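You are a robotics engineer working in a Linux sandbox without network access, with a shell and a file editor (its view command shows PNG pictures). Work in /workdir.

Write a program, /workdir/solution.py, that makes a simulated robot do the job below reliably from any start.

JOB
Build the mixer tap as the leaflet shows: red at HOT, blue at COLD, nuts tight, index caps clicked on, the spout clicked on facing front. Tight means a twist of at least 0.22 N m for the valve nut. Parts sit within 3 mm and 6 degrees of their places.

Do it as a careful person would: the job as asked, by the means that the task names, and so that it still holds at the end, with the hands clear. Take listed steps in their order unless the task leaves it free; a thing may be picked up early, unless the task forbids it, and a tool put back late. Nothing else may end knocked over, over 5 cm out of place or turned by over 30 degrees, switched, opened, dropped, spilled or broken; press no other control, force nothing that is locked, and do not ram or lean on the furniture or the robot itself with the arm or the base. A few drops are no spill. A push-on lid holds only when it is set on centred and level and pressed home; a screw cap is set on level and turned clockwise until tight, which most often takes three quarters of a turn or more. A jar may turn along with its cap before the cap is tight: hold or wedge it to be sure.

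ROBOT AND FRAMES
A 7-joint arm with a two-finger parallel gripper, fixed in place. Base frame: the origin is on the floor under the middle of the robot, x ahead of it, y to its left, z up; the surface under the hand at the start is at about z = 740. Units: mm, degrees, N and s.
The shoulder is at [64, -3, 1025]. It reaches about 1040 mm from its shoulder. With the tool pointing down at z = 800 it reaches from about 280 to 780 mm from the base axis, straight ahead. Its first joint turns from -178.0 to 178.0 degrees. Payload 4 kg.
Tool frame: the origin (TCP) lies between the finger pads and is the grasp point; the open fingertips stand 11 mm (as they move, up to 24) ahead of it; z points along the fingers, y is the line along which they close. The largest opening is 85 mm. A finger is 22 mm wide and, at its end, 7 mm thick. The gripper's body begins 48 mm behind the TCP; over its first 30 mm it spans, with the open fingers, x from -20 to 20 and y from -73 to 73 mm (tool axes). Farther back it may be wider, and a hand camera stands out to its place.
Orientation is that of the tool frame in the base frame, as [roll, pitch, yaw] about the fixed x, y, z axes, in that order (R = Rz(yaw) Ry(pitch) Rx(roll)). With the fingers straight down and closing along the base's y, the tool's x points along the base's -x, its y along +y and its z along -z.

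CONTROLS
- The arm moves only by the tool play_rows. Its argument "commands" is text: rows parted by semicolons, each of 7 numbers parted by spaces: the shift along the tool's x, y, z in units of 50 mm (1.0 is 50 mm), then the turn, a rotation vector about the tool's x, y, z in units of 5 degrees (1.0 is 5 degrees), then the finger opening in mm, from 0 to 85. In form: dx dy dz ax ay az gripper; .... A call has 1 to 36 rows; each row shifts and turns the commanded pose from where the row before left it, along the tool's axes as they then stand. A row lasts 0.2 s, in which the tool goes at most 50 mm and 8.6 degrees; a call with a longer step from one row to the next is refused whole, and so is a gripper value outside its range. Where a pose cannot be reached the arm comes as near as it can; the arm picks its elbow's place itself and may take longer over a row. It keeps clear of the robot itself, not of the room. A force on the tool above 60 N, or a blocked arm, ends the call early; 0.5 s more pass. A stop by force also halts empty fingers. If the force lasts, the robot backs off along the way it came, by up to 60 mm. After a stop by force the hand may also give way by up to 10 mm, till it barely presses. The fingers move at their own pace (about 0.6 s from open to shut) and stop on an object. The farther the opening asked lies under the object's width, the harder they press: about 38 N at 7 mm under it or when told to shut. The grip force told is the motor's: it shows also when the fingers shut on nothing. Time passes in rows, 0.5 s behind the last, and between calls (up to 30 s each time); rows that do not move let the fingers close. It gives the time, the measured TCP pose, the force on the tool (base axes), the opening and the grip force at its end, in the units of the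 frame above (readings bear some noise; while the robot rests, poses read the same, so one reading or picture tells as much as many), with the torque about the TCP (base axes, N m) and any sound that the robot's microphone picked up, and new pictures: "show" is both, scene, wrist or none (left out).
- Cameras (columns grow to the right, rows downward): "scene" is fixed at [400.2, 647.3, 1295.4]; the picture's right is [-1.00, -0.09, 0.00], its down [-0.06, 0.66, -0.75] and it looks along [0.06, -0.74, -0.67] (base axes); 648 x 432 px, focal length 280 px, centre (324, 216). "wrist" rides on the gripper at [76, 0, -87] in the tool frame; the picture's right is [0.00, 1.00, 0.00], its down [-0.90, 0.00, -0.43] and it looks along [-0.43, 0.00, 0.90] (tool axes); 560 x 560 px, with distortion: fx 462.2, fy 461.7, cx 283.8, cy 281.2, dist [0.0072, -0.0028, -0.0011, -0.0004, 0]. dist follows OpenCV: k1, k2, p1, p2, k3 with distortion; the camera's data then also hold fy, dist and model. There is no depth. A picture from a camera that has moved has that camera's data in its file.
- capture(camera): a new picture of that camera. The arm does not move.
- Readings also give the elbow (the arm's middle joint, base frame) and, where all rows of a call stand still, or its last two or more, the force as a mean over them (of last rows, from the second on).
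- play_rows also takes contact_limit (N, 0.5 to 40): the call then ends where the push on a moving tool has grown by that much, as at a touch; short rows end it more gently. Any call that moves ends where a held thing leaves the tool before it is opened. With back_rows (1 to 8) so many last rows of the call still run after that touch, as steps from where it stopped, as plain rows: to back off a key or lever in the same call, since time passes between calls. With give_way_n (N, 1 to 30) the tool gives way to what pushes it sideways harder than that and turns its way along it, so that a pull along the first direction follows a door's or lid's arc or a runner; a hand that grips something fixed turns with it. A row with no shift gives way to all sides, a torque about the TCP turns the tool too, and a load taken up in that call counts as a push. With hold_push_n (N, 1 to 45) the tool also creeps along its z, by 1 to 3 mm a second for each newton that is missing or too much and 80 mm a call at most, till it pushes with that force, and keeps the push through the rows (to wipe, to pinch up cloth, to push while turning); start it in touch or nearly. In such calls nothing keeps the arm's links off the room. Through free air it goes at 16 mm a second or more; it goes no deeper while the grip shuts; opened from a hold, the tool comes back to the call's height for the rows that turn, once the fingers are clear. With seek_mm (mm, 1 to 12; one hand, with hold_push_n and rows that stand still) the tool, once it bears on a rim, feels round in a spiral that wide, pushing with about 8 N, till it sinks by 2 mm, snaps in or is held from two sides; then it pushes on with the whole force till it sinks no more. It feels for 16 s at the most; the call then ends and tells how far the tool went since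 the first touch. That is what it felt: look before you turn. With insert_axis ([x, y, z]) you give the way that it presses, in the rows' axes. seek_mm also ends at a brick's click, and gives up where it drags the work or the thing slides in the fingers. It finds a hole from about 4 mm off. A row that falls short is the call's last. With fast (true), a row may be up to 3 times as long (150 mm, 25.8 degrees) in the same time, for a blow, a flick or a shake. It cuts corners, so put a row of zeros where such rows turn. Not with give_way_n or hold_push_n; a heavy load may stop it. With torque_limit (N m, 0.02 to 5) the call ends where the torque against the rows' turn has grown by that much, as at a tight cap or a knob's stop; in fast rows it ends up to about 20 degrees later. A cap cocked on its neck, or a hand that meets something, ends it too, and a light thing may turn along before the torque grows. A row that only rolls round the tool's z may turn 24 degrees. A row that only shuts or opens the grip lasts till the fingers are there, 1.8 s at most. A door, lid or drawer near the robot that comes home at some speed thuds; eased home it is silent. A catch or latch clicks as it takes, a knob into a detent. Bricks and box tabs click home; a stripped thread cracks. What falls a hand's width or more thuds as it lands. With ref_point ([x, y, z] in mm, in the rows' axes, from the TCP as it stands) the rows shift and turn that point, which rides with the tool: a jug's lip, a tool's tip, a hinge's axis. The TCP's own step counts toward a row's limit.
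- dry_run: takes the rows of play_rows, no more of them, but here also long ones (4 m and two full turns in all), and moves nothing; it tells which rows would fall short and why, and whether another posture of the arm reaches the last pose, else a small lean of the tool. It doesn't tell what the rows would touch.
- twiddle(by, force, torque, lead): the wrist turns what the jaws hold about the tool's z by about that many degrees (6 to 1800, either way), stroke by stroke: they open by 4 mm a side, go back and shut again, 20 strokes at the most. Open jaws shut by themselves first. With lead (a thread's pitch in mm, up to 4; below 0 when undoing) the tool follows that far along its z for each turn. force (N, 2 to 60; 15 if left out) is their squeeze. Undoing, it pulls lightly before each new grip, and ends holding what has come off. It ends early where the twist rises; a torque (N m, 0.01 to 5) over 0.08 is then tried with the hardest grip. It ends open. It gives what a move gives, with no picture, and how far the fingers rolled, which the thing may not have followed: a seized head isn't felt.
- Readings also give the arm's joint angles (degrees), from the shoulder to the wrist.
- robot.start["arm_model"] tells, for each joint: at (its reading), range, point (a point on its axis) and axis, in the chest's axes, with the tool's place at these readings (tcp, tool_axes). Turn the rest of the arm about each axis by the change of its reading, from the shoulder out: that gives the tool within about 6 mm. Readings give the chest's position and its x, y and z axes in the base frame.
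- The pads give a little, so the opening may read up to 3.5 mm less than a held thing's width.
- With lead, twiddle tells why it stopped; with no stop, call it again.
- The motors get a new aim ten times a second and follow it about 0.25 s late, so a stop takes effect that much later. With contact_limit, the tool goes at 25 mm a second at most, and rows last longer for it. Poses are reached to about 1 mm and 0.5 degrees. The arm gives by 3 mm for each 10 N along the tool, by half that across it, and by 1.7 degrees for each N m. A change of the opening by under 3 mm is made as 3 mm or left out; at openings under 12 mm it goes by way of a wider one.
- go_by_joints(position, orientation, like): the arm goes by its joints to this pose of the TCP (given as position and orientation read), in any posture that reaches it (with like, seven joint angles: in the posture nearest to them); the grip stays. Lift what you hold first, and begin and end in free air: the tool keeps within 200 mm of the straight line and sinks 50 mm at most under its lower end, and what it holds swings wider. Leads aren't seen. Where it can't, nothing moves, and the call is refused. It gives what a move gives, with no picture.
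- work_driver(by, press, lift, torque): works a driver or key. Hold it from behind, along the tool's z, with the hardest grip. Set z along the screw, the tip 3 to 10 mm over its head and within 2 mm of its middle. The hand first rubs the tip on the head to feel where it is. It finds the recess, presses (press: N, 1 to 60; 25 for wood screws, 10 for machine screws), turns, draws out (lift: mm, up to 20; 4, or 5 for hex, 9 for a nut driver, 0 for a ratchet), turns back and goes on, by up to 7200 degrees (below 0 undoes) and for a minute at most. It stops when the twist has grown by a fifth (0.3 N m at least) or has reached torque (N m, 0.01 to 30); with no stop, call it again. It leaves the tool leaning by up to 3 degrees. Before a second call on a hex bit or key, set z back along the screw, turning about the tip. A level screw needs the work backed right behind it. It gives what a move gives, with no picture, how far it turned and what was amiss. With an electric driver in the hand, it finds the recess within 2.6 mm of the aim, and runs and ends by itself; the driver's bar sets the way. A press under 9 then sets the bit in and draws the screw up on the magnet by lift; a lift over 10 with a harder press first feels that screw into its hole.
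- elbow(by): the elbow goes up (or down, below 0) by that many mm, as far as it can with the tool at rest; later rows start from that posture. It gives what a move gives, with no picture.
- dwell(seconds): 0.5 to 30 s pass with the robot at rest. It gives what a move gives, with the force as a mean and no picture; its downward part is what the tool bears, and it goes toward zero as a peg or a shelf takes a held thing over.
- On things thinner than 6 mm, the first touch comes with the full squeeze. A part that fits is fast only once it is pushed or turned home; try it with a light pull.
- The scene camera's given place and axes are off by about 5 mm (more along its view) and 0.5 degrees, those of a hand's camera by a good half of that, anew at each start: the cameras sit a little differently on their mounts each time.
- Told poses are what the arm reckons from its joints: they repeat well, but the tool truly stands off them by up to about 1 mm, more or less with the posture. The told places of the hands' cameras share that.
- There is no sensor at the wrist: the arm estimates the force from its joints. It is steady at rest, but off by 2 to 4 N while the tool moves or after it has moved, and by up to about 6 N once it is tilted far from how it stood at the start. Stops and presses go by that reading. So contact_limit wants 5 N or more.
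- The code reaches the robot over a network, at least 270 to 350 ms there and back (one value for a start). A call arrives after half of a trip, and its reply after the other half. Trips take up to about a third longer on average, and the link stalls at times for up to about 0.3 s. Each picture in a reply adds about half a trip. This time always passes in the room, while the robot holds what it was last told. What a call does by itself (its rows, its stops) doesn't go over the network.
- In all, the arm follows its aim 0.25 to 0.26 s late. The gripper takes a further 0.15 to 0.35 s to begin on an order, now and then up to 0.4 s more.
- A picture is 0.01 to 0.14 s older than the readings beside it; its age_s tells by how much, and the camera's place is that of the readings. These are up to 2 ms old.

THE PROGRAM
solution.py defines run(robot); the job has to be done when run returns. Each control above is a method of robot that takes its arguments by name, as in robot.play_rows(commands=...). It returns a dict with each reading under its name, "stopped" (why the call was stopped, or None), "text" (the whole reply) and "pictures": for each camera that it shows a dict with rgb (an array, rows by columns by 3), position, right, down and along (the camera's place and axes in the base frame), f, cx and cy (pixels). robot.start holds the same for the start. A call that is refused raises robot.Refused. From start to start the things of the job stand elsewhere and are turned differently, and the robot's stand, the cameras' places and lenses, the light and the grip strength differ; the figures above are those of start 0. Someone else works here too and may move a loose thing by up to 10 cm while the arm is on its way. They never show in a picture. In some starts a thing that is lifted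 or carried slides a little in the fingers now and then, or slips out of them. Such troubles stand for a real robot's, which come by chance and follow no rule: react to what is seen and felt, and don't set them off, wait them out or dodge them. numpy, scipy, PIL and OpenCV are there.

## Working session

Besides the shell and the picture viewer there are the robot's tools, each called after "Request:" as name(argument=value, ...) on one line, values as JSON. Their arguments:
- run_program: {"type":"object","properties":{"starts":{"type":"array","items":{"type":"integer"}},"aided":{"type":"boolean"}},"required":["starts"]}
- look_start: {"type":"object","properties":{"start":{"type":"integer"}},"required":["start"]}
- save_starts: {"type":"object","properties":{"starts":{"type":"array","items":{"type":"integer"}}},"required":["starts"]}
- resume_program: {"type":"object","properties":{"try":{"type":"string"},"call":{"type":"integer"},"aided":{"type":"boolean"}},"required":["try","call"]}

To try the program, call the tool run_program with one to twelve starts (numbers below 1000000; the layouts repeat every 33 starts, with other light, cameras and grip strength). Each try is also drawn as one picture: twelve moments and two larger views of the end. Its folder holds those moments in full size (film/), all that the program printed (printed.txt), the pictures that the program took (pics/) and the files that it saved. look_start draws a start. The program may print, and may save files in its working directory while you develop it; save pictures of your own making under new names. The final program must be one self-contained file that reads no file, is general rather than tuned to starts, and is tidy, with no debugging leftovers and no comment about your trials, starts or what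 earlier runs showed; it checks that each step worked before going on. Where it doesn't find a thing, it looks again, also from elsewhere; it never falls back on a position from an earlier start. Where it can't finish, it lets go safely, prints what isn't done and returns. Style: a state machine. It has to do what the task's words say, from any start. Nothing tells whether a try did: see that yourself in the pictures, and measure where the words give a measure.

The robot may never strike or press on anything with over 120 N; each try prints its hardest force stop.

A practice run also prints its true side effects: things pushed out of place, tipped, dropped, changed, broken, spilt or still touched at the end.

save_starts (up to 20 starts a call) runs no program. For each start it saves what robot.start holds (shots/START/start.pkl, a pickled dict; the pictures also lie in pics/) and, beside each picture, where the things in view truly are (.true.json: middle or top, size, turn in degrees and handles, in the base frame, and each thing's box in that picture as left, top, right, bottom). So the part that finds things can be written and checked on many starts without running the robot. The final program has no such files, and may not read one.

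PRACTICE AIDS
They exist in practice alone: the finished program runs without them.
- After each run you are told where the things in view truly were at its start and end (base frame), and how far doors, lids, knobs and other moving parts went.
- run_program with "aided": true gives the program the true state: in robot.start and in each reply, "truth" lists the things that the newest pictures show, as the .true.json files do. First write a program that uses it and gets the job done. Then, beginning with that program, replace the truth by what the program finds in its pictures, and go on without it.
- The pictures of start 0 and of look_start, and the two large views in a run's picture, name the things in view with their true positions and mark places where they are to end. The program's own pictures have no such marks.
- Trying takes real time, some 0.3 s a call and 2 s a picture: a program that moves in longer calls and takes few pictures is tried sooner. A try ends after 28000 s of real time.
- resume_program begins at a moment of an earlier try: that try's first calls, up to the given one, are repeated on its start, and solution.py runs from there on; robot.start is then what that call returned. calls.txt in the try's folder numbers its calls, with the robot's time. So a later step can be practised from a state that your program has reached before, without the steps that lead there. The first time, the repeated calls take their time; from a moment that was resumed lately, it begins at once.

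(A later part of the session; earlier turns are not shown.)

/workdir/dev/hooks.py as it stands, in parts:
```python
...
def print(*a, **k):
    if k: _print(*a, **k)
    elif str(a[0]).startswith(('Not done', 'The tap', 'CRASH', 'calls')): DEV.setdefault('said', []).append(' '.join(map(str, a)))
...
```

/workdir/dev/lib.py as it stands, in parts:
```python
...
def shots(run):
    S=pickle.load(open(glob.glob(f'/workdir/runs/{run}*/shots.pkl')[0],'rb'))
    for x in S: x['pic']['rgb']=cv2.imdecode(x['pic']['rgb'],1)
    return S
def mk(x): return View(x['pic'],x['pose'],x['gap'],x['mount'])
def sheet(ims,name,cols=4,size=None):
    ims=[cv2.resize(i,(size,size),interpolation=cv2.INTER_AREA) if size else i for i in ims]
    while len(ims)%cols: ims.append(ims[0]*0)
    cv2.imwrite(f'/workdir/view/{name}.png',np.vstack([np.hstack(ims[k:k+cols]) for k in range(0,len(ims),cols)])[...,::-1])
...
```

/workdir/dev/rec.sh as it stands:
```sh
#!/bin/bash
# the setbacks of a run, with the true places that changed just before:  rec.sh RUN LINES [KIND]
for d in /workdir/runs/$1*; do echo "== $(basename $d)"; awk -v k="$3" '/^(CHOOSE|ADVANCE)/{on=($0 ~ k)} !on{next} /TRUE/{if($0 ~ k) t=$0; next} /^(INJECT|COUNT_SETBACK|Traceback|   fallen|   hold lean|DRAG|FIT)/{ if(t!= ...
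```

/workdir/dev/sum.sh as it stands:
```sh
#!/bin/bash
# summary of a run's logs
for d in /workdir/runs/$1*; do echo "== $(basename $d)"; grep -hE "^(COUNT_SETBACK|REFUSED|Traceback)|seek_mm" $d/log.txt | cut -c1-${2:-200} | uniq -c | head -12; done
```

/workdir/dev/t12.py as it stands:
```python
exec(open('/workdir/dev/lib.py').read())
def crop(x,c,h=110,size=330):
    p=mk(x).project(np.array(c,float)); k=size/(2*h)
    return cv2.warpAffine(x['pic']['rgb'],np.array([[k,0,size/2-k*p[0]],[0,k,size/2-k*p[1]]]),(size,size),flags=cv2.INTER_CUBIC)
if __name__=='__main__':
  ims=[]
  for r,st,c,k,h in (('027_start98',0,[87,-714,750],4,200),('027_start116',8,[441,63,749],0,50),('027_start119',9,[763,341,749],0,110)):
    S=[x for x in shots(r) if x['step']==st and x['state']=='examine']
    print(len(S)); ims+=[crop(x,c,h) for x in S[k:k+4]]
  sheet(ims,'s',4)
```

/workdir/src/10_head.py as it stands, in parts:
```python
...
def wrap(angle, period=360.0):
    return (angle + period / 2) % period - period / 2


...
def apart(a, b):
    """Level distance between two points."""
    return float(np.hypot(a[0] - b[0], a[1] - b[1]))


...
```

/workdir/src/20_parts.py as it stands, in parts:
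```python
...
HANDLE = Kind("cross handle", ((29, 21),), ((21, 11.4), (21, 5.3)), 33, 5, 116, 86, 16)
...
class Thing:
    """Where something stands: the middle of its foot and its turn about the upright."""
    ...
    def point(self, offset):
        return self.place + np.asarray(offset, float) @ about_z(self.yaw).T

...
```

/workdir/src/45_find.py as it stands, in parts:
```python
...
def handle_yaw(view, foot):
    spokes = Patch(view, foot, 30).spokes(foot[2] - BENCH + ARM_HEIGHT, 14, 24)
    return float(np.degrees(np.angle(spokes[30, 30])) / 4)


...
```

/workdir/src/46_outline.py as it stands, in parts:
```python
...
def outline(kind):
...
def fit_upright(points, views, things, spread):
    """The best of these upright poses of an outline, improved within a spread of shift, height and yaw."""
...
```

Request:
run_program(starts=[111,112,113,114,152,153,154,155], aided=true)

```text
start 111: the program ran to its end; ended at 1235 s after 530 calls; force stops 0; side effects: none; picture: runs/029_start111/film.png
truly, at the start (base frame, mm): red valve middle [569.0, 397.0, 771.0], turned 126.0 degrees; valve shroud middle [601.0, 301.0, 753.0], turned 101.0 degrees; cross handle middle [388.0, 363.0, 750.0], turned 32.0 degrees; blue valve middle [424.0, 20.0, 771.0], turned -72.0 degrees; valve shroud middle [320.0, -64.0, 753.0], turned 148.0 degrees; cross handle middle [738.0, -215.0, 750.0], turned 41.0 degrees; bearing ring middle [415.0, 75.0, 744.0], turned 27.0 degrees; spout collar middle [475.0, -328.0, 747.0], turned -122.0 degrees; valve nut middle [549.0, 221.0, 748.0], turned -115.0 degrees; red index cap middle [380.0, 184.0, 747.0], turned -120.0 degrees; valve nut middle [424.0, -121.0, 748.0], turned 43.0 degrees; blue index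 cap middle [424.0, -195.0, 747.0], turned -88.0 degrees; swan neck spout middle [675.0, -46.0, 838.0], turned 180.0 degrees
truly, at the end (base frame, mm): valve shroud middle [550.0, 110.0, 813.0], turned 106.0 degrees; cross handle middle [550.0, -70.0, 836.0], turned -90.0 degrees; valve shroud middle [549.0, -69.0, 813.0], turned 130.0 degrees; cross handle middle [550.0, 110.0, 836.0], turned 90.0 degrees; spout collar middle [550.0, 19.0, 815.0], turned -133.0 degrees; red index cap middle [550.0, 110.0, 855.0], turned -138.0 degrees; blue index cap middle [550.0, -70.0, 855.0], turned -68.0 degrees; swan neck spout middle [491.0, 19.0, 908.0], turned -89.0 degrees
calls 530 sim 1234.7 real 745 0 calls 530 sim 1234.7 real 745

start 112: the program ran to its end; ended at 2023 s after 831 calls; force stops 0; side effects: none; picture: runs/029_start112/film.png
truly, at the start (base frame, mm): red valve middle [697.0, -103.0, 771.0], turned -102.0 degrees; valve shroud middle [497.0, -24.0, 753.0], turned 23.0 degrees; cross handle middle [761.0, 54.0, 750.0], turned 4.0 degrees; blue valve middle [435.0, -377.0, 771.0], turned 129.0 degrees; valve shroud middle [452.0, -236.0, 753.0], turned -63.0 degrees; cross handle middle [688.0, -535.0, 750.0], turned -164.0 degrees; bearing ring middle [769.0, 150.0, 744.0], turned 6.0 degrees; spout collar middle [786.0, -572.0, 747.0], turned -68.0 degrees; valve nut middle [622.0, -14.0, 748.0], turned -126.0 degrees; red index cap middle [662.0, 71.0, 747.0], turned -65.0 degrees; valve nut middle [519.0, -463.0, 748.0], turned 20.0 degrees; blue index cap middle [619.0, -436.0, 747.0], turned 37.0 degrees; swan neck spout middle [725.0, -296.0, 838.0], turned 180.0 degrees
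truly, at the end (base frame, mm): valve shroud middle [600.0, -320.0, 813.0], turned -5.0 degrees; cross handle middle [600.0, -139.0, 836.0], turned 0.0 degrees; valve shroud middle [601.0, -140.0, 813.0], turned -60.0 degrees; cross handle middle [601.0, -320.0, 836.0], turned -177.0 degrees; spout collar middle [599.0, -230.0, 815.0], turned -27.0 degrees; red index cap middle [600.0, -140.0, 855.0], turned -86.0 degrees; blue index cap middle [600.0, -320.0, 855.0], turned 44.0 degrees; swan neck spout middle [541.0, -230.0, 908.0], turned -90.0 degrees
calls 831 sim 2023.2 real 1205 0 calls 831 sim 2023.2 real 1205

start 113: the program ran to its end; ended at 1159 s after 486 calls; force stops 0; side effects: none; picture: runs/029_start113/film.png
truly, at the start (base frame, mm): red valve middle [730.0, -13.0, 771.0], turned 60.0 degrees; valve shroud middle [461.0, 236.0, 753.0], turned 126.0 degrees; cross handle middle [513.0, 100.0, 750.0], turned -70.0 degrees; blue valve middle [495.0, -109.0, 771.0], turned -52.0 degrees; valve shroud middle [547.0, -490.0, 753.0], turned 149.0 degrees; cross handle middle [475.0, -276.0, 750.0], turned -38.0 degrees; bearing ring middle [620.0, 248.0, 744.0], turned 46.0 degrees; spout collar middle [660.0, -355.0, 747.0], turned 20.0 degrees; valve nut middle [713.0, 168.0, 748.0], turned 113.0 degrees; red index cap middle [431.0, 72.0, 747.0], turned -59.0 degrees; valve nut middle [594.0, -280.0, 748.0], turned -120.0 degrees; blue index cap middle [583.0, -368.0, 747.0], turned -99.0 degrees; swan neck spout middle [725.0, -146.0, 838.0], turned 180.0 degrees
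truly, at the end (base frame, mm): valve shroud middle [600.0, -171.0, 813.0], turned 65.0 degrees; cross handle middle [600.0, 9.0, 836.0], turned 0.0 degrees; valve shroud middle [600.0, 10.0, 813.0], turned 163.0 degrees; cross handle middle [600.0, -171.0, 836.0], turned -90.0 degrees; spout collar middle [600.0, -80.0, 815.0], turned -5.0 degrees; red index cap middle [600.0, 9.0, 855.0], turned -68.0 degrees; blue index cap middle [600.0, -171.0, 855.0], turned -82.0 degrees; swan neck spout middle [541.0, -80.0, 908.0], turned -90.0 degrees
calls 486 sim 1158.5 real 656 0 calls 486 sim 1158.5 real 656

start 114: the program ran to its end; ended at 1380 s after 590 calls; force stops 0; side effects: none; picture: runs/029_start114/film.png
truly, at the start (base frame, mm): red valve middle [678.0, 310.0, 771.0], turned -96.0 degrees; valve shroud middle [790.0, 146.0, 753.0], turned 146.0 degrees; cross handle middle [603.0, 296.0, 750.0], turned 109.0 degrees; blue valve middle [505.0, -46.0, 771.0], turned -42.0 degrees; valve shroud middle [486.0, -156.0, 753.0], turned 28.0 degrees; cross handle middle [592.0, -370.0, 750.0], turned 63.0 degrees; bearing ring middle [767.0, 39.0, 744.0], turned -157.0 degrees; spout collar middle [912.0, -224.0, 747.0], turned 155.0 degrees; valve nut middle [649.0, 166.0, 748.0], turned -77.0 degrees; red index cap middle [583.0, 177.0, 747.0], turned -111.0 degrees; valve nut middle [689.0, -256.0, 748.0], turned -148.0 degrees; blue index cap middle [658.0, -321.0, 747.0], turned -75.0 degrees; swan neck spout middle [775.0, -96.0, 838.0], turned 180.0 degrees
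truly, at the end (base frame, mm): valve shroud middle [649.0, -120.0, 813.0], turned 91.0 degrees; cross handle middle [650.0, 60.0, 836.0], turned 90.0 degrees; valve shroud middle [650.0, 60.0, 813.0], turned 79.0 degrees; cross handle middle [650.0, -121.0, 836.0], turned 90.0 degrees; spout collar middle [650.0, -31.0, 815.0], turned 89.0 degrees; red index cap middle [650.0, 60.0, 855.0], turned -123.0 degrees; blue index cap middle [650.0, -121.0, 856.0], turned -58.0 degrees; swan neck spout middle [591.0, -30.0, 908.0], turned -90.0 degrees
calls 590 sim 1379.5 real 844 0 calls 590 sim 1379.5 real 844

start 152: the program ran to its end; ended at 1250 s after 532 calls; force stops 0; side effects: none; picture: runs/029_start152/film.png
truly, at the start (base frame, mm): red valve middle [467.0, 111.0, 771.0], turned -139.0 degrees; valve shroud middle [702.0, 397.0, 753.0], turned 34.0 degrees; cross handle middle [434.0, 506.0, 750.0], turned 119.0 degrees; blue valve middle [804.0, -28.0, 771.0], turned -127.0 degrees; valve shroud middle [426.0, -97.0, 753.0], turned 58.0 degrees; cross handle middle [650.0, -163.0, 750.0], turned 60.0 degrees; bearing ring middle [463.0, 309.0, 744.0], turned -146.0 degrees; spout collar middle [489.0, -4.0, 747.0], turned 128.0 degrees; valve nut middle [620.0, 441.0, 748.0], turned -156.0 degrees; valve nut middle [646.0, -73.0, 748.0], turned -114.0 degrees; blue index cap middle [667.0, -9.0, 747.0], turned -85.0 degrees; swan neck spout middle [725.0, 104.0, 838.0], turned 180.0 degrees
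truly, at the end (base frame, mm): valve shroud middle [599.0, 80.0, 813.0], turned 30.0 degrees; cross handle middle [600.0, 260.0, 836.0], turned 90.0 degrees; valve shroud middle [600.0, 261.0, 813.0], turned 107.0 degrees; cross handle middle [600.0, 80.0, 836.0], turned 90.0 degrees; spout collar middle [601.0, 170.0, 815.0], turned 179.0 degrees; red index cap middle [600.0, 260.0, 855.0], turned -68.0 degrees; blue index cap middle [600.0, 80.0, 855.0], turned 16.0 degrees; swan neck spout middle [541.0, 169.0, 908.0], turned -90.0 degrees
calls 532 sim 1249.6 real 721 0 calls 532 sim 1249.6 real 721

start 153: the program ran to its end; ended at 1134 s after 485 calls; force stops 0; side effects: none; picture: runs/029_start153/film.png
truly, at the start (base frame, mm): red valve middle [728.0, 300.0, 771.0], turned 165.0 degrees; valve shroud middle [705.0, 226.0, 753.0], turned 118.0 degrees; cross handle middle [449.0, 105.0, 750.0], turned -62.0 degrees; blue valve middle [424.0, -133.0, 771.0], turned 35.0 degrees; valve shroud middle [813.0, 5.0, 753.0], turned 154.0 degrees; cross handle middle [548.0, -304.0, 750.0], turned 3.0 degrees; bearing ring middle [632.0, 309.0, 744.0], turned -170.0 degrees; spout collar middle [698.0, -295.0, 747.0], turned 44.0 degrees; valve nut middle [490.0, 240.0, 748.0], turned -98.0 degrees; red index cap middle [515.0, 345.0, 747.0], turned -96.0 degrees; valve nut middle [605.0, -129.0, 748.0], turned -106.0 degrees; blue index cap middle [546.0, -206.0, 747.0], turned -97.0 degrees; swan neck spout middle [725.0, 4.0, 838.0], turned 180.0 degrees
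truly, at the end (base frame, mm): valve shroud middle [600.0, 160.0, 813.0], turned 108.0 degrees; cross handle middle [600.0, -20.0, 836.0], turned -90.0 degrees; valve shroud middle [600.0, -20.0, 813.0], turned 163.0 degrees; cross handle middle [601.0, 160.0, 836.0], turned 90.0 degrees; spout collar middle [601.0, 70.0, 815.0], turned 126.0 degrees; red index cap middle [600.0, 160.0, 855.0], turned -116.0 degrees; blue index cap middle [600.0, -20.0, 855.0], turned -76.0 degrees; swan neck spout middle [541.0, 70.0, 908.0], turned -90.0 degrees
calls 484 sim 1134.0 real 648 0 calls 484 sim 1134.0 real 648

start 154: the program ran to its end; ended at 1140 s after 484 calls; force stops 0; side effects: none; picture: runs/029_start154/film.png
truly, at the start (base frame, mm): red valve middle [434.0, 25.0, 771.0], turned -114.0 degrees; valve shroud middle [701.0, 226.0, 753.0], turned 115.0 degrees; cross handle middle [719.0, 89.0, 750.0], turned -161.0 degrees; blue valve middle [555.0, -335.0, 771.0], turned -133.0 degrees; valve shroud middle [705.0, -257.0, 753.0], turned 129.0 degrees; cross handle middle [474.0, -123.0, 750.0], turned -148.0 degrees; bearing ring middle [688.0, 321.0, 744.0], turned 175.0 degrees; spout collar middle [817.0, -142.0, 747.0], turned -118.0 degrees; valve nut middle [579.0, 225.0, 748.0], turned -98.0 degrees; red index cap middle [522.0, 248.0, 747.0], turned -97.0 degrees; valve nut middle [601.0, -173.0, 748.0], turned -94.0 degrees; blue index cap middle [448.0, -247.0, 747.0], turned -106.0 degrees; swan neck spout middle [725.0, -46.0, 838.0], turned 180.0 degrees
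truly, at the end (base frame, mm): valve shroud middle [600.0, 111.0, 813.0], turned 127.0 degrees; cross handle middle [601.0, -70.0, 836.0], turned 90.0 degrees; valve shroud middle [600.0, -70.0, 813.0], turned 124.0 degrees; cross handle middle [600.0, 110.0, 836.0], turned -90.0 degrees; spout collar middle [600.0, 21.0, 815.0], turned -170.0 degrees; red index cap middle [600.0, 110.0, 855.0], turned -113.0 degrees; blue index cap middle [600.0, -70.0, 855.0], turned -81.0 degrees; swan neck spout middle [541.0, 20.0, 908.0], turned -90.0 degrees
calls 484 sim 1140.3 real 641 0 calls 484 sim 1140.3 real 641

start 155: the program ran to its end; ended at 1329 s after 545 calls; force stops 0; side effects: none; picture: runs/029_start155/film.png
truly, at the start (base frame, mm): red valve middle [479.0, 12.0, 771.0], turned -65.0 degrees; valve shroud middle [470.0, 285.0, 753.0], turned -17.0 degrees; cross handle middle [697.0, 224.0, 750.0], turned -20.0 degrees; blue valve middle [712.0, -234.0, 771.0], turned 74.0 degrees; valve shroud middle [831.0, -30.0, 753.0], turned -86.0 degrees; cross handle middle [842.0, -159.0, 750.0], turned -68.0 degrees; bearing ring middle [489.0, 152.0, 744.0], turned 155.0 degrees; spout collar middle [618.0, -242.0, 747.0], turned 56.0 degrees; valve nut middle [644.0, 305.0, 748.0], turned -64.0 degrees; valve nut middle [489.0, -130.0, 748.0], turned -38.0 degrees; blue index cap middle [439.0, -62.0, 747.0], turned -127.0 degrees; swan neck spout middle [725.0, 4.0, 838.0], turned 180.0 degrees
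truly, at the end (base frame, mm): valve shroud middle [600.0, 161.0, 813.0], turned -22.0 degrees; cross handle middle [600.0, 160.0, 836.0], turned 0.0 degrees; valve shroud middle [599.0, -20.0, 813.0], turned -66.0 degrees; cross handle middle [600.0, -20.0, 836.0], turned -89.0 degrees; spout collar middle [600.0, 71.0, 815.0], turned 128.0 degrees; red index cap middle [600.0, 160.0, 855.0], turned -141.0 degrees; blue index cap middle [600.0, -20.0, 855.0], turned -119.0 degrees; swan neck spout middle [541.0, 70.0, 908.0], turned -90.0 degrees
calls 543 sim 1328.7 real 769 0 calls 543 sim 1328.7 real 769
```

```bash
cd /workdir; dev/sum.sh 029 130 | sed -E 's/^ +1 //' | cut -c1-120 | head -60; dev/rec.sh 029_start112 60 . | grep -v "^FIT"; grep -h INHAND runs/029*/log.txt | awk '{split($0,a,"[][,]"); if (a[2]^2+a[3]^2+a[4]^2>5 || $(NF-2)>2) print}'
```

```text
== 029_start111
COUNT_SETBACK valve nut hot the fingers closed to 0 mm, not on it
== 029_start112
COUNT_SETBACK red valve hot its top is felt -14 mm off its place
COUNT_SETBACK red valve hot it lies at a tilt of 95 degrees
COUNT_SETBACK red valve hot it lies at a tilt of 92 degrees
COUNT_SETBACK red valve hot it slipped out of the fingers
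COUNT_SETBACK red valve hot it lies at a tilt of 90 degrees
COUNT_SETBACK red valve hot it slipped out of the fingers
COUNT_SETBACK red valve hot it lies at a tilt of 90 degrees
COUNT_SETBACK cross handle cold it slipped out of the fingers
COUNT_SETBACK bearing ring middle it slipped out of the fingers
== 029_start113
   #70 play t170 {'hold_push_n': 10, 'seek_mm': 5, 'insert_axis': [-4.614716039192444e-16, -5.651397226370978e-32, 0.999
== 029_start114
COUNT_SETBACK blue valve cold it slipped out of the fingers
COUNT_SETBACK valve shroud cold it slipped out of the fingers
   #554 play t1258 {'hold_push_n': 10, 'seek_mm': 5, 'insert_axis': [-0.6427876096865393, 0.0, 0.766044443118978]} aim [
== 029_start152
COUNT_SETBACK cross handle hot the fingers closed to 0 mm, not on it
   #423 play t959 {'hold_push_n': 10, 'seek_mm': 5, 'insert_axis': [-8.979364481050241e-17, -1.0996549970095612e-32, 0.9
== 029_start153
REFUSED go_by_joints it found no way there; nothing moved
== 029_start154
== 029_start155
REFUSED go_by_joints it found no way there; nothing moved
COUNT_SETBACK valve nut hot it slipped out of the fingers
REFUSED go_by_joints it found no way there; nothing moved
   #411 play t981 {'hold_push_n': 10, 'seek_mm': 5, 'insert_axis': [2.4039877388174805e-16, 2.944035889532311e-32, 1.0]}
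== 029_start112
   T [697.0, -103.0, 791.0] yaw -111.0 tilt 0 [760.0, 822.0]
   T [614.0, -142.0, 839.0] yaw -113.0 tilt 29 [806.0, 873.0]
 SB its top is felt -14 mm off its place
   T [708.0, -149.0, 751.0] yaw -102.0 tilt 90 [740.0, 762.0]
   fallen [688.2, -140.3, 751.8] axis [0.94, -0.33, -0.08] S 0.27
   hold lean 99 [-10.2, -0.0, 13.3] [90]
   T [729.0, -36.0, 751.0] yaw -48.0 tilt 90 [738.0, 764.0]
   fallen [714.1, -48.3, 751.0] axis [0.75, 0.66, -0.03] S 0.27
   T [742.0, -42.0, 751.0] yaw -56.0 tilt 90 [736.0, 766.0]
 SB it slipped out of the fingers
   fallen [725.8, -52.4, 751.0] axis [0.83, 0.56, -0.01] S 0.28
   hold lean -90 [10.0, -0.0, 14.9] [-90]
   T [679.0, -23.0, 751.0] yaw 51.0 tilt 90 [736.0, 766.0]
 SB it slipped out of the fingers
   fallen [695.3, -34.7, 750.7] axis [-0.78, 0.63, -0.0] S 0.26
   hold lean 60 [-8.4, -0.0, 26.1] [0, 90]
   T [591.0, 71.0, 816.0] yaw 177.0 tilt 0 [785.0, 847.0]
   T [437.0, -376.0, 800.0] yaw 123.0 tilt 0 [769.0, 831.0]
   T nut [622.0, -14.0, 792.0] yaw -126.0 tilt 0 [784.0, 800.0]
   T nut [519.0, -463.0, 793.0] yaw 21.0 tilt 0 [785.0, 801.0]
   T shroud [453.0, -235.0, 798.0] yaw -63.0 tilt 0 [785.0, 811.0]
   T shroud [497.0, -24.0, 798.0] yaw 23.0 tilt 0 [785.0, 811.0]
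   T handle [761.0, 55.0, 796.0] yaw 4.0 tilt 0 [785.0, 806.0]
   T handle [600.0, -139.0, 836.0] yaw 0.0 tilt 0 [826.0, 847.0]
 SB handle it slipped out of the fingers
   T handle [686.0, -532.0, 796.0] yaw -169.0 tilt 9 [779.0, 812.0]
   T cap [661.0, 72.0, 792.0] yaw -65.0 tilt 0 [785.0, 799.0]
   T cap [619.0, -436.0, 792.0] yaw 36.0 tilt 0 [784.0, 799.0]
   T cap [600.0, -140.0, 855.0] yaw -86.0 tilt 0 [847.0, 862.0]
 SB ring it slipped out of the fingers
   T ring [767.0, 76.0, 789.0] yaw -27.0 tilt 0 [784.0, 793.0]
   T spout collar [787.0, -572.0, 792.0] yaw -68.0 tilt 0 [785.0, 799.0]
   T spout [725.0, -296.0, 882.0] yaw -180.0 tilt 0 [796.0, 969.0]
   INHAND carry red valve [0.4, -1.1, -25.7] tilt 0 gap 9.6
   INHAND fit red valve [13.5, 0.6, -22.5] tilt 29 gap 10.1
   INHAND carry blue valve [0.7, -0.3, -15.6] tilt 0 gap 9.6
   INHAND fit blue valve [1.2, -0.3, -15.4] tilt 0 gap 9.6
   INHAND carry cross handle [-1.9, -0.8, 1.4] tilt 9 gap 33.6
   INHAND fit cross handle [-1.1, -0.6, 1.0] tilt 8 gap 33.1
   INHAND fit red valve [0.2, -0.2, -2.3] tilt 0 gap 9.7
   INHAND carry valve shroud [-0.6, 0.4, -0.1] tilt 6 gap 49.3
   INHAND carry cross handle [-1.5, -0.6, -0.3] tilt 6 gap 33.1
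   INHAND fit cross handle [-1.1, 0.1, -0.6] tilt 6 gap 33.1
```

```bash
cd /workdir; awk '/^GRASP red valve/{on=1} on{print} /^SEARCH/{if(on) exit}' runs/029_start112/log.txt | cut -c1-210 | grep -v "TRUE [^r]"; grep -A16 "^PICK_UP" runs/029_start112/log.txt | grep -v "capture\|TRUE [^r]" | cut -c1-230 | sed -n 14,50p
```

```text
GRASP red valve hot part [697.0, -102.4, 740.0] yaw 0 lean 0 head -9
   #73 play t148 {'contact_limit': 14.0} aim [696.8, -102.0, 867.4] at [697.4, -102.1, 837.6] [179.9, 0.1, -9.0] F [-1.1, 0.6, 3.2] T [-0.15, -0.31, 0.18] g 30.5 q3 0 
   #74 play t151 {'contact_limit': 14.0} aim [697.0, -102.4, 837.4] at [697.3, -102.0, 791.8] [179.9, 0.1, -9.0] F [-0.9, 1.8, 3.4] T [-0.22, -0.24, 0.06] g 30.5 q3 0 
   #75 play t153  aim [697.0, -102.4, 792.4] at [697.3, -102.1, 792.0] [179.9, 0.1, -9.0] F [-1.0, 1.6, 3.4] T [-0.24, -0.23, 0.06] g 10.1 q3 0 
   #76 play t154  aim [697.0, -102.4, 792.4] at [697.3, -102.0, 792.0] [179.9, 0.1, -9.0] F [-0.9, 1.6, 3.3] T [-0.23, -0.24, 0.06] g 10.1 q3 0 
   #77 play t156  aim [697.0, -102.4, 792.4] at [697.1, -101.8, 837.8] [179.9, 0.1, -9.0] F [-1.6, 0.9, 2.0] T [-0.14, -0.19, 0.0] g 9.6 q3 0 
CARRY red valve hot
   #78 play t157  aim [697.0, -102.4, 837.4] at [697.1, -101.8, 837.7] [179.9, 0.1, -9.0] F [-1.3, 1.0, 2.0] T [-0.16, -0.18, 0.0] g 9.6 q3 0 
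      TRUE red valve [697.0, -103.0, 791.0] yaw -111.0 tilt 0 [760.0, 822.0]
   #79 capture 30
   INHAND carry red valve [0.4, -1.1, -25.7] tilt 0 gap 9.6
   #80 play t160 {'contact_limit': 14.0} aim [697.0, -102.4, 837.4] at [696.8, -102.1, 870.6] [179.9, 0.1, -9.0] F [-1.3, 1.5, -0.1] T [-0.24, -0.2, 0.07] g 9.6 q3 0 
   #81 go_b t162  aim [600.8, -139.1, 882.6] at [600.8, -139.2, 882.8] [179.9, 0.0, -14.3] F [2.5, 2.2, 3.4] T [-0.37, 0.35, 0.02] g 10.1 q3 1 
FIT red valve hot
   #82 play t163  aim [600.8, -139.1, 882.6] at [601.0, -139.1, 882.5] [179.8, 0.0, -14.3] F [2.6, 2.1, 3.2] T [-0.41, 0.34, 0.02] g 10.1 q3 1 
      TRUE red valve [614.0, -142.0, 839.0] yaw -113.0 tilt 29 [806.0, 873.0]
   #83 capture 31
   INHAND fit red valve [13.5, 0.6, -22.5] tilt 29 gap 10.1
   #84 play t170 {'contact_limit': 10.0} aim [600.8, -139.1, 882.6] at [601.6, -138.9, 842.7] [179.9, -0.3, -14.3] F [-1.2, 1.3, 4.4] T [-0.28, -0.24, 0.04] g 9.6 q3 1 stopped in row 24: TOUCH
RELEASE red valve hot
   #85 play t171  aim [600.8, -139.1, 842.6] at [601.1, -138.4, 843.1] [-179.9, 0.1, -14.3] F [0.2, 0.4, 3.3] T [-0.2, -0.17, 0.0] g 9.6 q3 1 
   #86 play t172  aim [600.8, -139.1, 842.7] at [601.1, -138.4, 843.0] [-179.9, 0.1, -14.3] F [-0.5, 0.5, 2.4] T [-0.13, -0.14, 0.0] g 30.0 q3 1 
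   #87 play t175  aim [600.8, -139.1, 842.7] at [601.0, -138.6, 918.5] [-179.9, 0.0, -14.3] F [0.7, 2.3, 4.2] T [-0.37, 0.11, 0.05] g 30.0 q3 1 
CHECK red valve hot
   #88 go_b t176  aim [600.6, -139.1, 921.7] at [600.9, -138.8, 921.9] [-179.9, 0.0, -14.3] F [1.2, 2.3, 2.9] T [-0.34, 0.15, 0.05] g 30.0 q3 1 
   #89 play t178  aim [600.6, -139.1, 921.7] at [600.8, -138.8, 921.7] [-179.9, 0.0, -14.3] F [1.4, 2.2, 3.0] T [-0.33, 0.17, 0.05] g 0.0 q3 1 
   #90 play t180 {'contact_limit': 10.0} aim [600.6, -139.1, 921.7] at [600.4, -138.1, 892.6] [-179.9, 0.1, -14.3] F [0.1, 0.4, 2.9] T [-0.17, 0.04, 0.34] g 0.0 q3 1 
   #91 play t184 {'contact_limit': 10.0} aim [600.6, -139.1, 892.7] at [600.3, -138.7, 866.6] [-179.9, 0.1, -14.3] F [0.7, 3.3, 4.0] T [-0.67, 0.1, 0.11] g 0.0 q3 1 
   #92 play t186  aim [600.6, -139.1, 866.7] at [600.4, -138.8, 922.2] [-179.9, 0.0, -14.3] F [-1.1, 0.3, 1.7] T [-0.23, 0.05, -0.02] g 0.0 q3 1 
COUNT_SETBACK red valve hot its top is felt -14 mm off its place
SEARCH red valve hot
   #144 play t323 {'contact_limit': 10.0} aim [709.0, -50.3, 811.0] at [710.4, -50.7, 767.1] [179.8, -9.0, 40.6] F [-0.1, 3.2, 2.8] T [-0.5, 0.07, -0.05] g 22.1 q3 -1 stopped in row 27: TOUCH
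   #145 play t324  aim [709.0, -50.3, 767.0] at [709.4, -50.2, 767.1] [179.9, -9.0, 40.5] F [-0.5, 3.5, 3.0] T [-0.59, 0.1, -0.02] g 22.1 q3 -1 
WITHDRAW red valve hot
   #146 play t325  aim [709.0, -50.3, 767.1] at [709.4, -50.2, 767.1] [179.8, -9.0, 40.6] F [-0.3, 3.5, 2.8] T [-0.57, 0.07, -0.02] g 36.0 q3 -1 
--
PICK_UP red valve hot
   fallen [714.1, -48.3, 751.0] axis [0.75, 0.66, -0.03] S 0.27
   #161 play t382  aim [721.8, -66.1, 901.5] at [722.2, -66.2, 901.5] [-179.9, -22.5, 100.7] F [-0.7, 1.8, 3.7] T [-0.49, -0.24, -0.14] g 36.5 q3 2 
   #162 go_b t386  aim [712.7, -49.6, 841.1] at [713.2, -49.4, 841.2] [-180.0, -1.4, 41.5] F [0.1, 2.2, 1.3] T [-0.39, 0.02, -0.07] g 36.5 q3 1 
   #163 play t389 {'contact_limit': 14.0} aim [712.7, -49.6, 841.1] at [713.7, -49.2, 802.8] [-179.9, -1.4, 41.5] F [0.2, 3.6, 5.3] T [-0.46, 0.04, -0.05] g 36.5 q3 1 
   #164 play t391 {'contact_limit': 10.0} aim [713.3, -49.0, 803.6] at [714.8, -48.7, 766.1] [-179.9, -1.4, 41.5] F [0.1, 2.8, 3.9] T [-0.43, 0.01, 0.0] g 36.5 q3 1 
   #165 play t393  aim [713.9, -48.5, 766.1] at [714.8, -48.9, 765.7] [-179.9, -1.4, 41.5] F [0.5, 2.7, 4.0] T [-0.44, 0.07, -0.01] g 21.6 q3 1 
   #166 play t395  aim [713.9, -48.5, 766.1] at [714.7, -48.3, 810.5] [-179.9, -1.4, 41.5] F [-0.4, 3.3, 1.8] T [-0.46, -0.15, 0.05] g 0.0 q3 1 stopped in row 9: the held thing left the tool; the commanded pose is now the measured
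SETBACK red valve hot it slipped out of the fingers
      TRUE red valve [742.0, -42.0, 751.0] yaw -56.0 tilt 90 [736.0, 766.0]
COUNT_SETBACK red valve hot it slipped out of the fingers
WITHDRAW red valve hot
   #169 play t398  aim [714.7, -48.3, 810.5] at [714.6, -48.3, 810.4] [-179.9, -1.4, 41.5] F [-0.3, 3.6, 1.5] T [-0.51, -0.14, 0.04] g 13.9 q3 1 
   #170 play t400  aim [714.7, -48.3, 810.5] at [713.8, -49.6, 860.0] [-179.9, -1.4, 41.5] F [-0.6, 2.0, 2.1] T [-0.27, 0.04, -0.08] g 13.9 q3 1 
SEARCH red valve hot
--
PICK_UP red valve hot
   fallen [725.8, -52.4, 751.0] axis [0.83, 0.56, -0.01] S 0.28
   #210 play t503  aim [735.0, -70.5, 901.1] at [734.7, -70.7, 900.7] [-179.8, -22.3, 94.0] F [-0.4, 2.7, 4.5] T [-0.54, -0.16, -0.11] g 36.5 q3 3 
   #211 go_b t517  aim [726.4, -52.0, 841.0] at [726.1, -52.3, 841.2] [179.8, -0.2, -145.6] F [-1.6, 3.5, 2.6] T [-0.54, -0.34, -0.07] g 36.5 q3 3 
   #212 play t519 {'contact_limit': 14.0} aim [726.4, -52.0, 841.0] at [726.4, -52.4, 803.4] [179.8, -0.2, -145.6] F [0.3, 2.0, 3.6] T [-0.23, 0.13, -0.08] g 36.5 q3 2 
   #213 play t522 {'contact_limit': 10.0} aim [726.1, -52.2, 803.5] at [725.9, -52.4, 765.8] [179.8, -0.2, -145.6] F [-2.4, 1.2, 1.1] T [-0.13, -0.31, 0.21] g 36.5 q3 2 
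   #214 play t524  aim [725.9, -52.3, 766.0] at [725.9, -52.4, 765.9] [179.8, -0.2, -145.6] F [-2.1, 1.2, 1.2] T [-0.13, -0.29, 0.21] g 21.6 q3 2 
   #215 play t526  aim [725.9, -52.3, 766.0] at [726.5, -52.3, 811.4] [179.8, -0.2, -145.6] F [-0.3, 1.2, 0.0] T [-0.19, -0.02, -0.06] g 21.6 q3 2 
SET_DOWN red valve hot
   hold lean -90 [10.0, -0.0, 14.9] [-90]
   #216 play t529 {'contact_limit': 14.0} aim [725.9, -52.3, 811.0] at [725.9, -52.5, 855.0] [179.8, -0.2, -145.6] F [-2.3, 0.1, 1.0] T [0.01, -0.3, 0.2] g 21.6 q3 3 
   #217 go_b t536  aim [710.5, -49.0, 855.0] at [714.6, -49.5, 855.1] [179.8, -0.1, -36.3] F [-2.0, 2.9, 1.7] T [-0.34, -0.39, -0.02] g 0.0 q3 1 stopped: the held thing left the tool; the commanded pose is now the measured one
SETBACK red valve hot it slipped out of the fingers
      TRUE red valve [679.0, -23.0, 751.0] yaw 51.0 tilt 90 [736.0, 766.0]
COUNT_SETBACK red valve hot it slipped out of the fingers
--
```

```bash
cd /workdir; grep -h seek_mm runs/0[0-9]*/log.txt | sed -E 's/.*(the tool went since the first touch: \[[^]]*\])?.*stopped/stopped/' | sed -E 's/[0-9]+/N/g' | sort | uniq -c | sort -rn | cut -c1-260 | head; for s in 113 114 152 155; do grep -B5 -A1 seek_mm runs/029_start$s/log.txt | sed -E "s/'insert_axis[^}]*//" | cut -c1-250 | grep -v capture; echo; done
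```

```text
     16 stopped in row N: it sank and bears again, or is held from two sides; the commanded pose is now the measured one
      1    #N play tN {'hold_push_n': N, 'seek_mm': N, 'insert_axis': [N.N, N.N, N.N]} aim [N.N, N.N, N.N] at [N.N, N.N, N.N] [N.N, N.N, -N.N] F [-N.N, N.N, N.N] T [N.N, -N.N, -N.N] g N.N qN -N the tool went since the first touch: [N.N, N.N, -N.N]
      1    #N play tN {'hold_push_n': N, 'seek_mm': N, 'insert_axis': [-N.Ne-N, -N.Ne-N, N.N]} aim [N.N, N.N, N.N] at [N.N, N.N, N.N] [-N.N, -N.N, N.N] F [N.N, N.N, N.N] T [N.N, -N.N, -N.N] g N.N qN -N the tool went since the first touch: [-N.N, -N.N, N.N]
   #67 play t147  aim [600.3, 8.5, 882.5] at [600.8, 8.3, 882.8] [179.9, 0.0, 0.9] F [1.7, 0.5, -2.2] T [0.01, 0.22, -0.13] g 10.1 q3 0 
      TRUE red valve [602.0, 8.0, 861.0] yaw 10.0 tilt 0 [830.0, 892.0]
   INHAND fit red valve [1.2, -0.2, 0.0] tilt 0 gap 10.1
   #69 play t151 {'contact_limit': 10.0} aim [600.3, 8.5, 882.5] at [599.5, 9.5, 863.5] [-180.0, 0.2, 0.9] F [0.0, 0.1, -1.3] T [0.1, 0.45, 0.0] g 10.1 q3 -0 stopped in row 13: TOUCH
   #70 play t170 {'hold_push_n': 10, 'seek_mm': 5, } aim [600.3, 8.5, 863.6] at [598.2, 8.8, 846.9] [-179.7, -0.7, 3.2] F [3.8, 6.0, 9.6] T [0.16, -0.2, -0.25] g 10.1 q3 -1 the tool went since the first touch: [-1.5, -0.6, 0.0]
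   #71 play t172 {'contact_limit': 10.0} aim [598.2, 8.8, 846.9] at [598.7, 8.8, 847.0] [-179.7, -0.6, 3.2] F [-0.3, 0.4, 1.2] T [-0.04, -0.07, -0.25] g 10.1 q3 -1 stopped in row 5: TOUCH

FIT spout middle
   #551 play t1248  aim [649.4, -30.8, 936.4] at [649.9, -30.6, 936.1] [-179.8, -39.9, 89.6] F [2.7, 0.9, -1.2] T [-0.37, 0.35, 0.45] g 19.6 q3 -4 
      TRUE swan neck spout [591.0, -29.0, 948.0] yaw -92.0 tilt 3 [861.0, 1035.0]
   #553 play t1251 {'contact_limit': 10.0} aim [649.4, -30.8, 936.4] at [649.9, -30.7, 924.3] [-179.8, -40.0, 89.6] F [2.7, 0.1, 2.6] T [-0.29, 0.28, 0.55] g 19.6 q3 -4 stopped in row 10: TOUCH
   #554 play t1258 {'hold_push_n': 10, 'seek_mm': 5, } aim [649.4, -30.8, 924.3] at [649.8, -26.1, 897.4] [179.7, -40.7, 90.0] F [1.9, 1.8, 2.2] T [-0.38, 0.34, 0.38] g 19.6 q3 -5 the tool went since the first touch: [0.0, 4.6, -27.0] | stopped in ro
   #555 play t1259 {'contact_limit': 10.0} aim [649.8, -26.1, 897.4] at [649.7, -26.1, 897.3] [179.6, -40.8, 90.0] F [2.3, 1.9, 4.0] T [-0.39, 0.39, 0.43] g 19.6 q3 -6 

   #420 play t952  aim [599.7, 80.3, 899.8] at [600.1, 80.4, 899.2] [179.9, -0.1, 8.6] F [0.4, -0.5, 0.2] T [0.08, -0.06, -0.18] g 18.8 q3 -0 
      TRUE blue index cap [601.0, 81.0, 879.0] yaw 16.0 tilt 0 [872.0, 887.0]
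   INHAND fit blue index cap [1.1, 0.5, 0.4] tilt 0 gap 18.8
   #422 play t956 {'contact_limit': 10.0} aim [599.7, 80.3, 899.8] at [599.7, 80.1, 881.5] [179.9, -0.1, 8.6] F [-1.0, -0.8, 1.1] T [0.05, -0.07, 0.1] g 18.8 q3 -0 stopped in row 14: TOUCH
   #423 play t959 {'hold_push_n': 10, 'seek_mm': 5, } aim [599.7, 80.3, 881.4] at [598.8, 80.0, 874.9] [180.0, -0.4, 8.5] F [-1.6, -0.9, -0.3] T [-0.05, -0.2, -0.03] g 18.8 q3 -0 the tool went since the first touch: [-1.0, -0.2, -6.4] | heard: snap |
   #424 play t961 {'contact_limit': 10.0} aim [598.8, 80.0, 874.9] at [598.8, 80.0, 874.9] [180.0, -0.4, 8.5] F [-1.5, -0.9, -0.1] T [-0.05, -0.2, -0.03] g 18.8 q3 -0 stopped in row 5: TOUCH

   #408 play t974  aim [599.6, 160.9, 899.1] at [599.3, 160.8, 899.4] [179.9, 0.1, 16.8] F [-0.6, 0.8, -0.4] T [0.09, 0.14, 0.14] g 18.9 q3 0 
      TRUE red index cap [600.0, 161.0, 880.0] yaw -137.0 tilt 0 [872.0, 887.0]
   INHAND fit red index cap [0.6, 0.0, 0.5] tilt 0 gap 18.9
   #410 play t978 {'contact_limit': 10.0} aim [599.6, 160.9, 899.1] at [599.8, 160.9, 882.1] [179.9, 0.2, 16.8] F [-0.2, -0.1, -0.3] T [0.03, 0.2, -0.1] g 18.9 q3 0 stopped in row 14: TOUCH
   #411 play t981 {'hold_push_n': 10, 'seek_mm': 5, } aim [599.6, 160.9, 882.1] at [598.8, 160.1, 875.6] [180.0, -0.3, 16.8] F [0.0, -0.9, 1.7] T [0.24, 0.22, 0.02] g 18.9 q3 0 the tool went since the first touch: [-1.1, -0.8, -6.1] | heard: snap | s
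   #412 play t983 {'contact_limit': 10.0} aim [598.8, 160.1, 875.6] at [598.8, 160.1, 875.6] [180.0, -0.3, 16.8] F [0.1, -0.6, 1.7] T [0.2, 0.2, 0.03] g 18.9 q3 0 stopped in row 5: TOUCH
```

```bash
cd /workdir; export OMP_NUM_THREADS=1 OPENBLAS_NUM_THREADS=1; cat > dev/t22.py <<'E'
exec(open('/workdir/dev/t12.py').read().split('if __name__')[0])
import os
ims=[]
for d in sorted(glob.glob('/workdir/runs/029*')):
    S=shots(os.path.basename(d)); tap=Thing(*S[-1]['tap']); out=[]
    for x in S:
        if x['state']=='fit' and x['step'] in (8,9):
            place=tap.point([0,90 if x['step']==8 else -90,86]); v=mk(x)
            t=min((t for t in x['truth'] if t['name']=='cross handle'),key=lambda t:apart(t['centre'],place))
            out+=['%.1f/%.0f'%(handle_yaw(v,place),wrap(t['yaw'],90)), '%.1f'%wrap(fit_upright(outline(HANDLE),[v],[Thing(place,a) for a in range(-45,45,2)],(0.5,0.3,1.5)).yaw,90)]; ims.append(crop(x,place,150,250))
    print(out)
sheet(ims[:8],'s',4)
E
python dev/t22.py
```

```text
['-3.3/0', '0.9', '5.3/0', '0.2']
['3.5/0', '-1.0', '5.5/3', '2.5']
['1.8/0', '-0.3', '5.9/0', '-0.9']
['0.2/0', '0.9', '4.7/0', '-0.4']
['-1.0/0', '1.1', '-2.2/0', '1.1']
['-5.3/0', '0.4', '-2.3/0', '-0.4']
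['-4.2/0', '1.0', '2.6/0', '-0.5']
['-3.2/0', '0.4', '0.7/1', '1.5']
```

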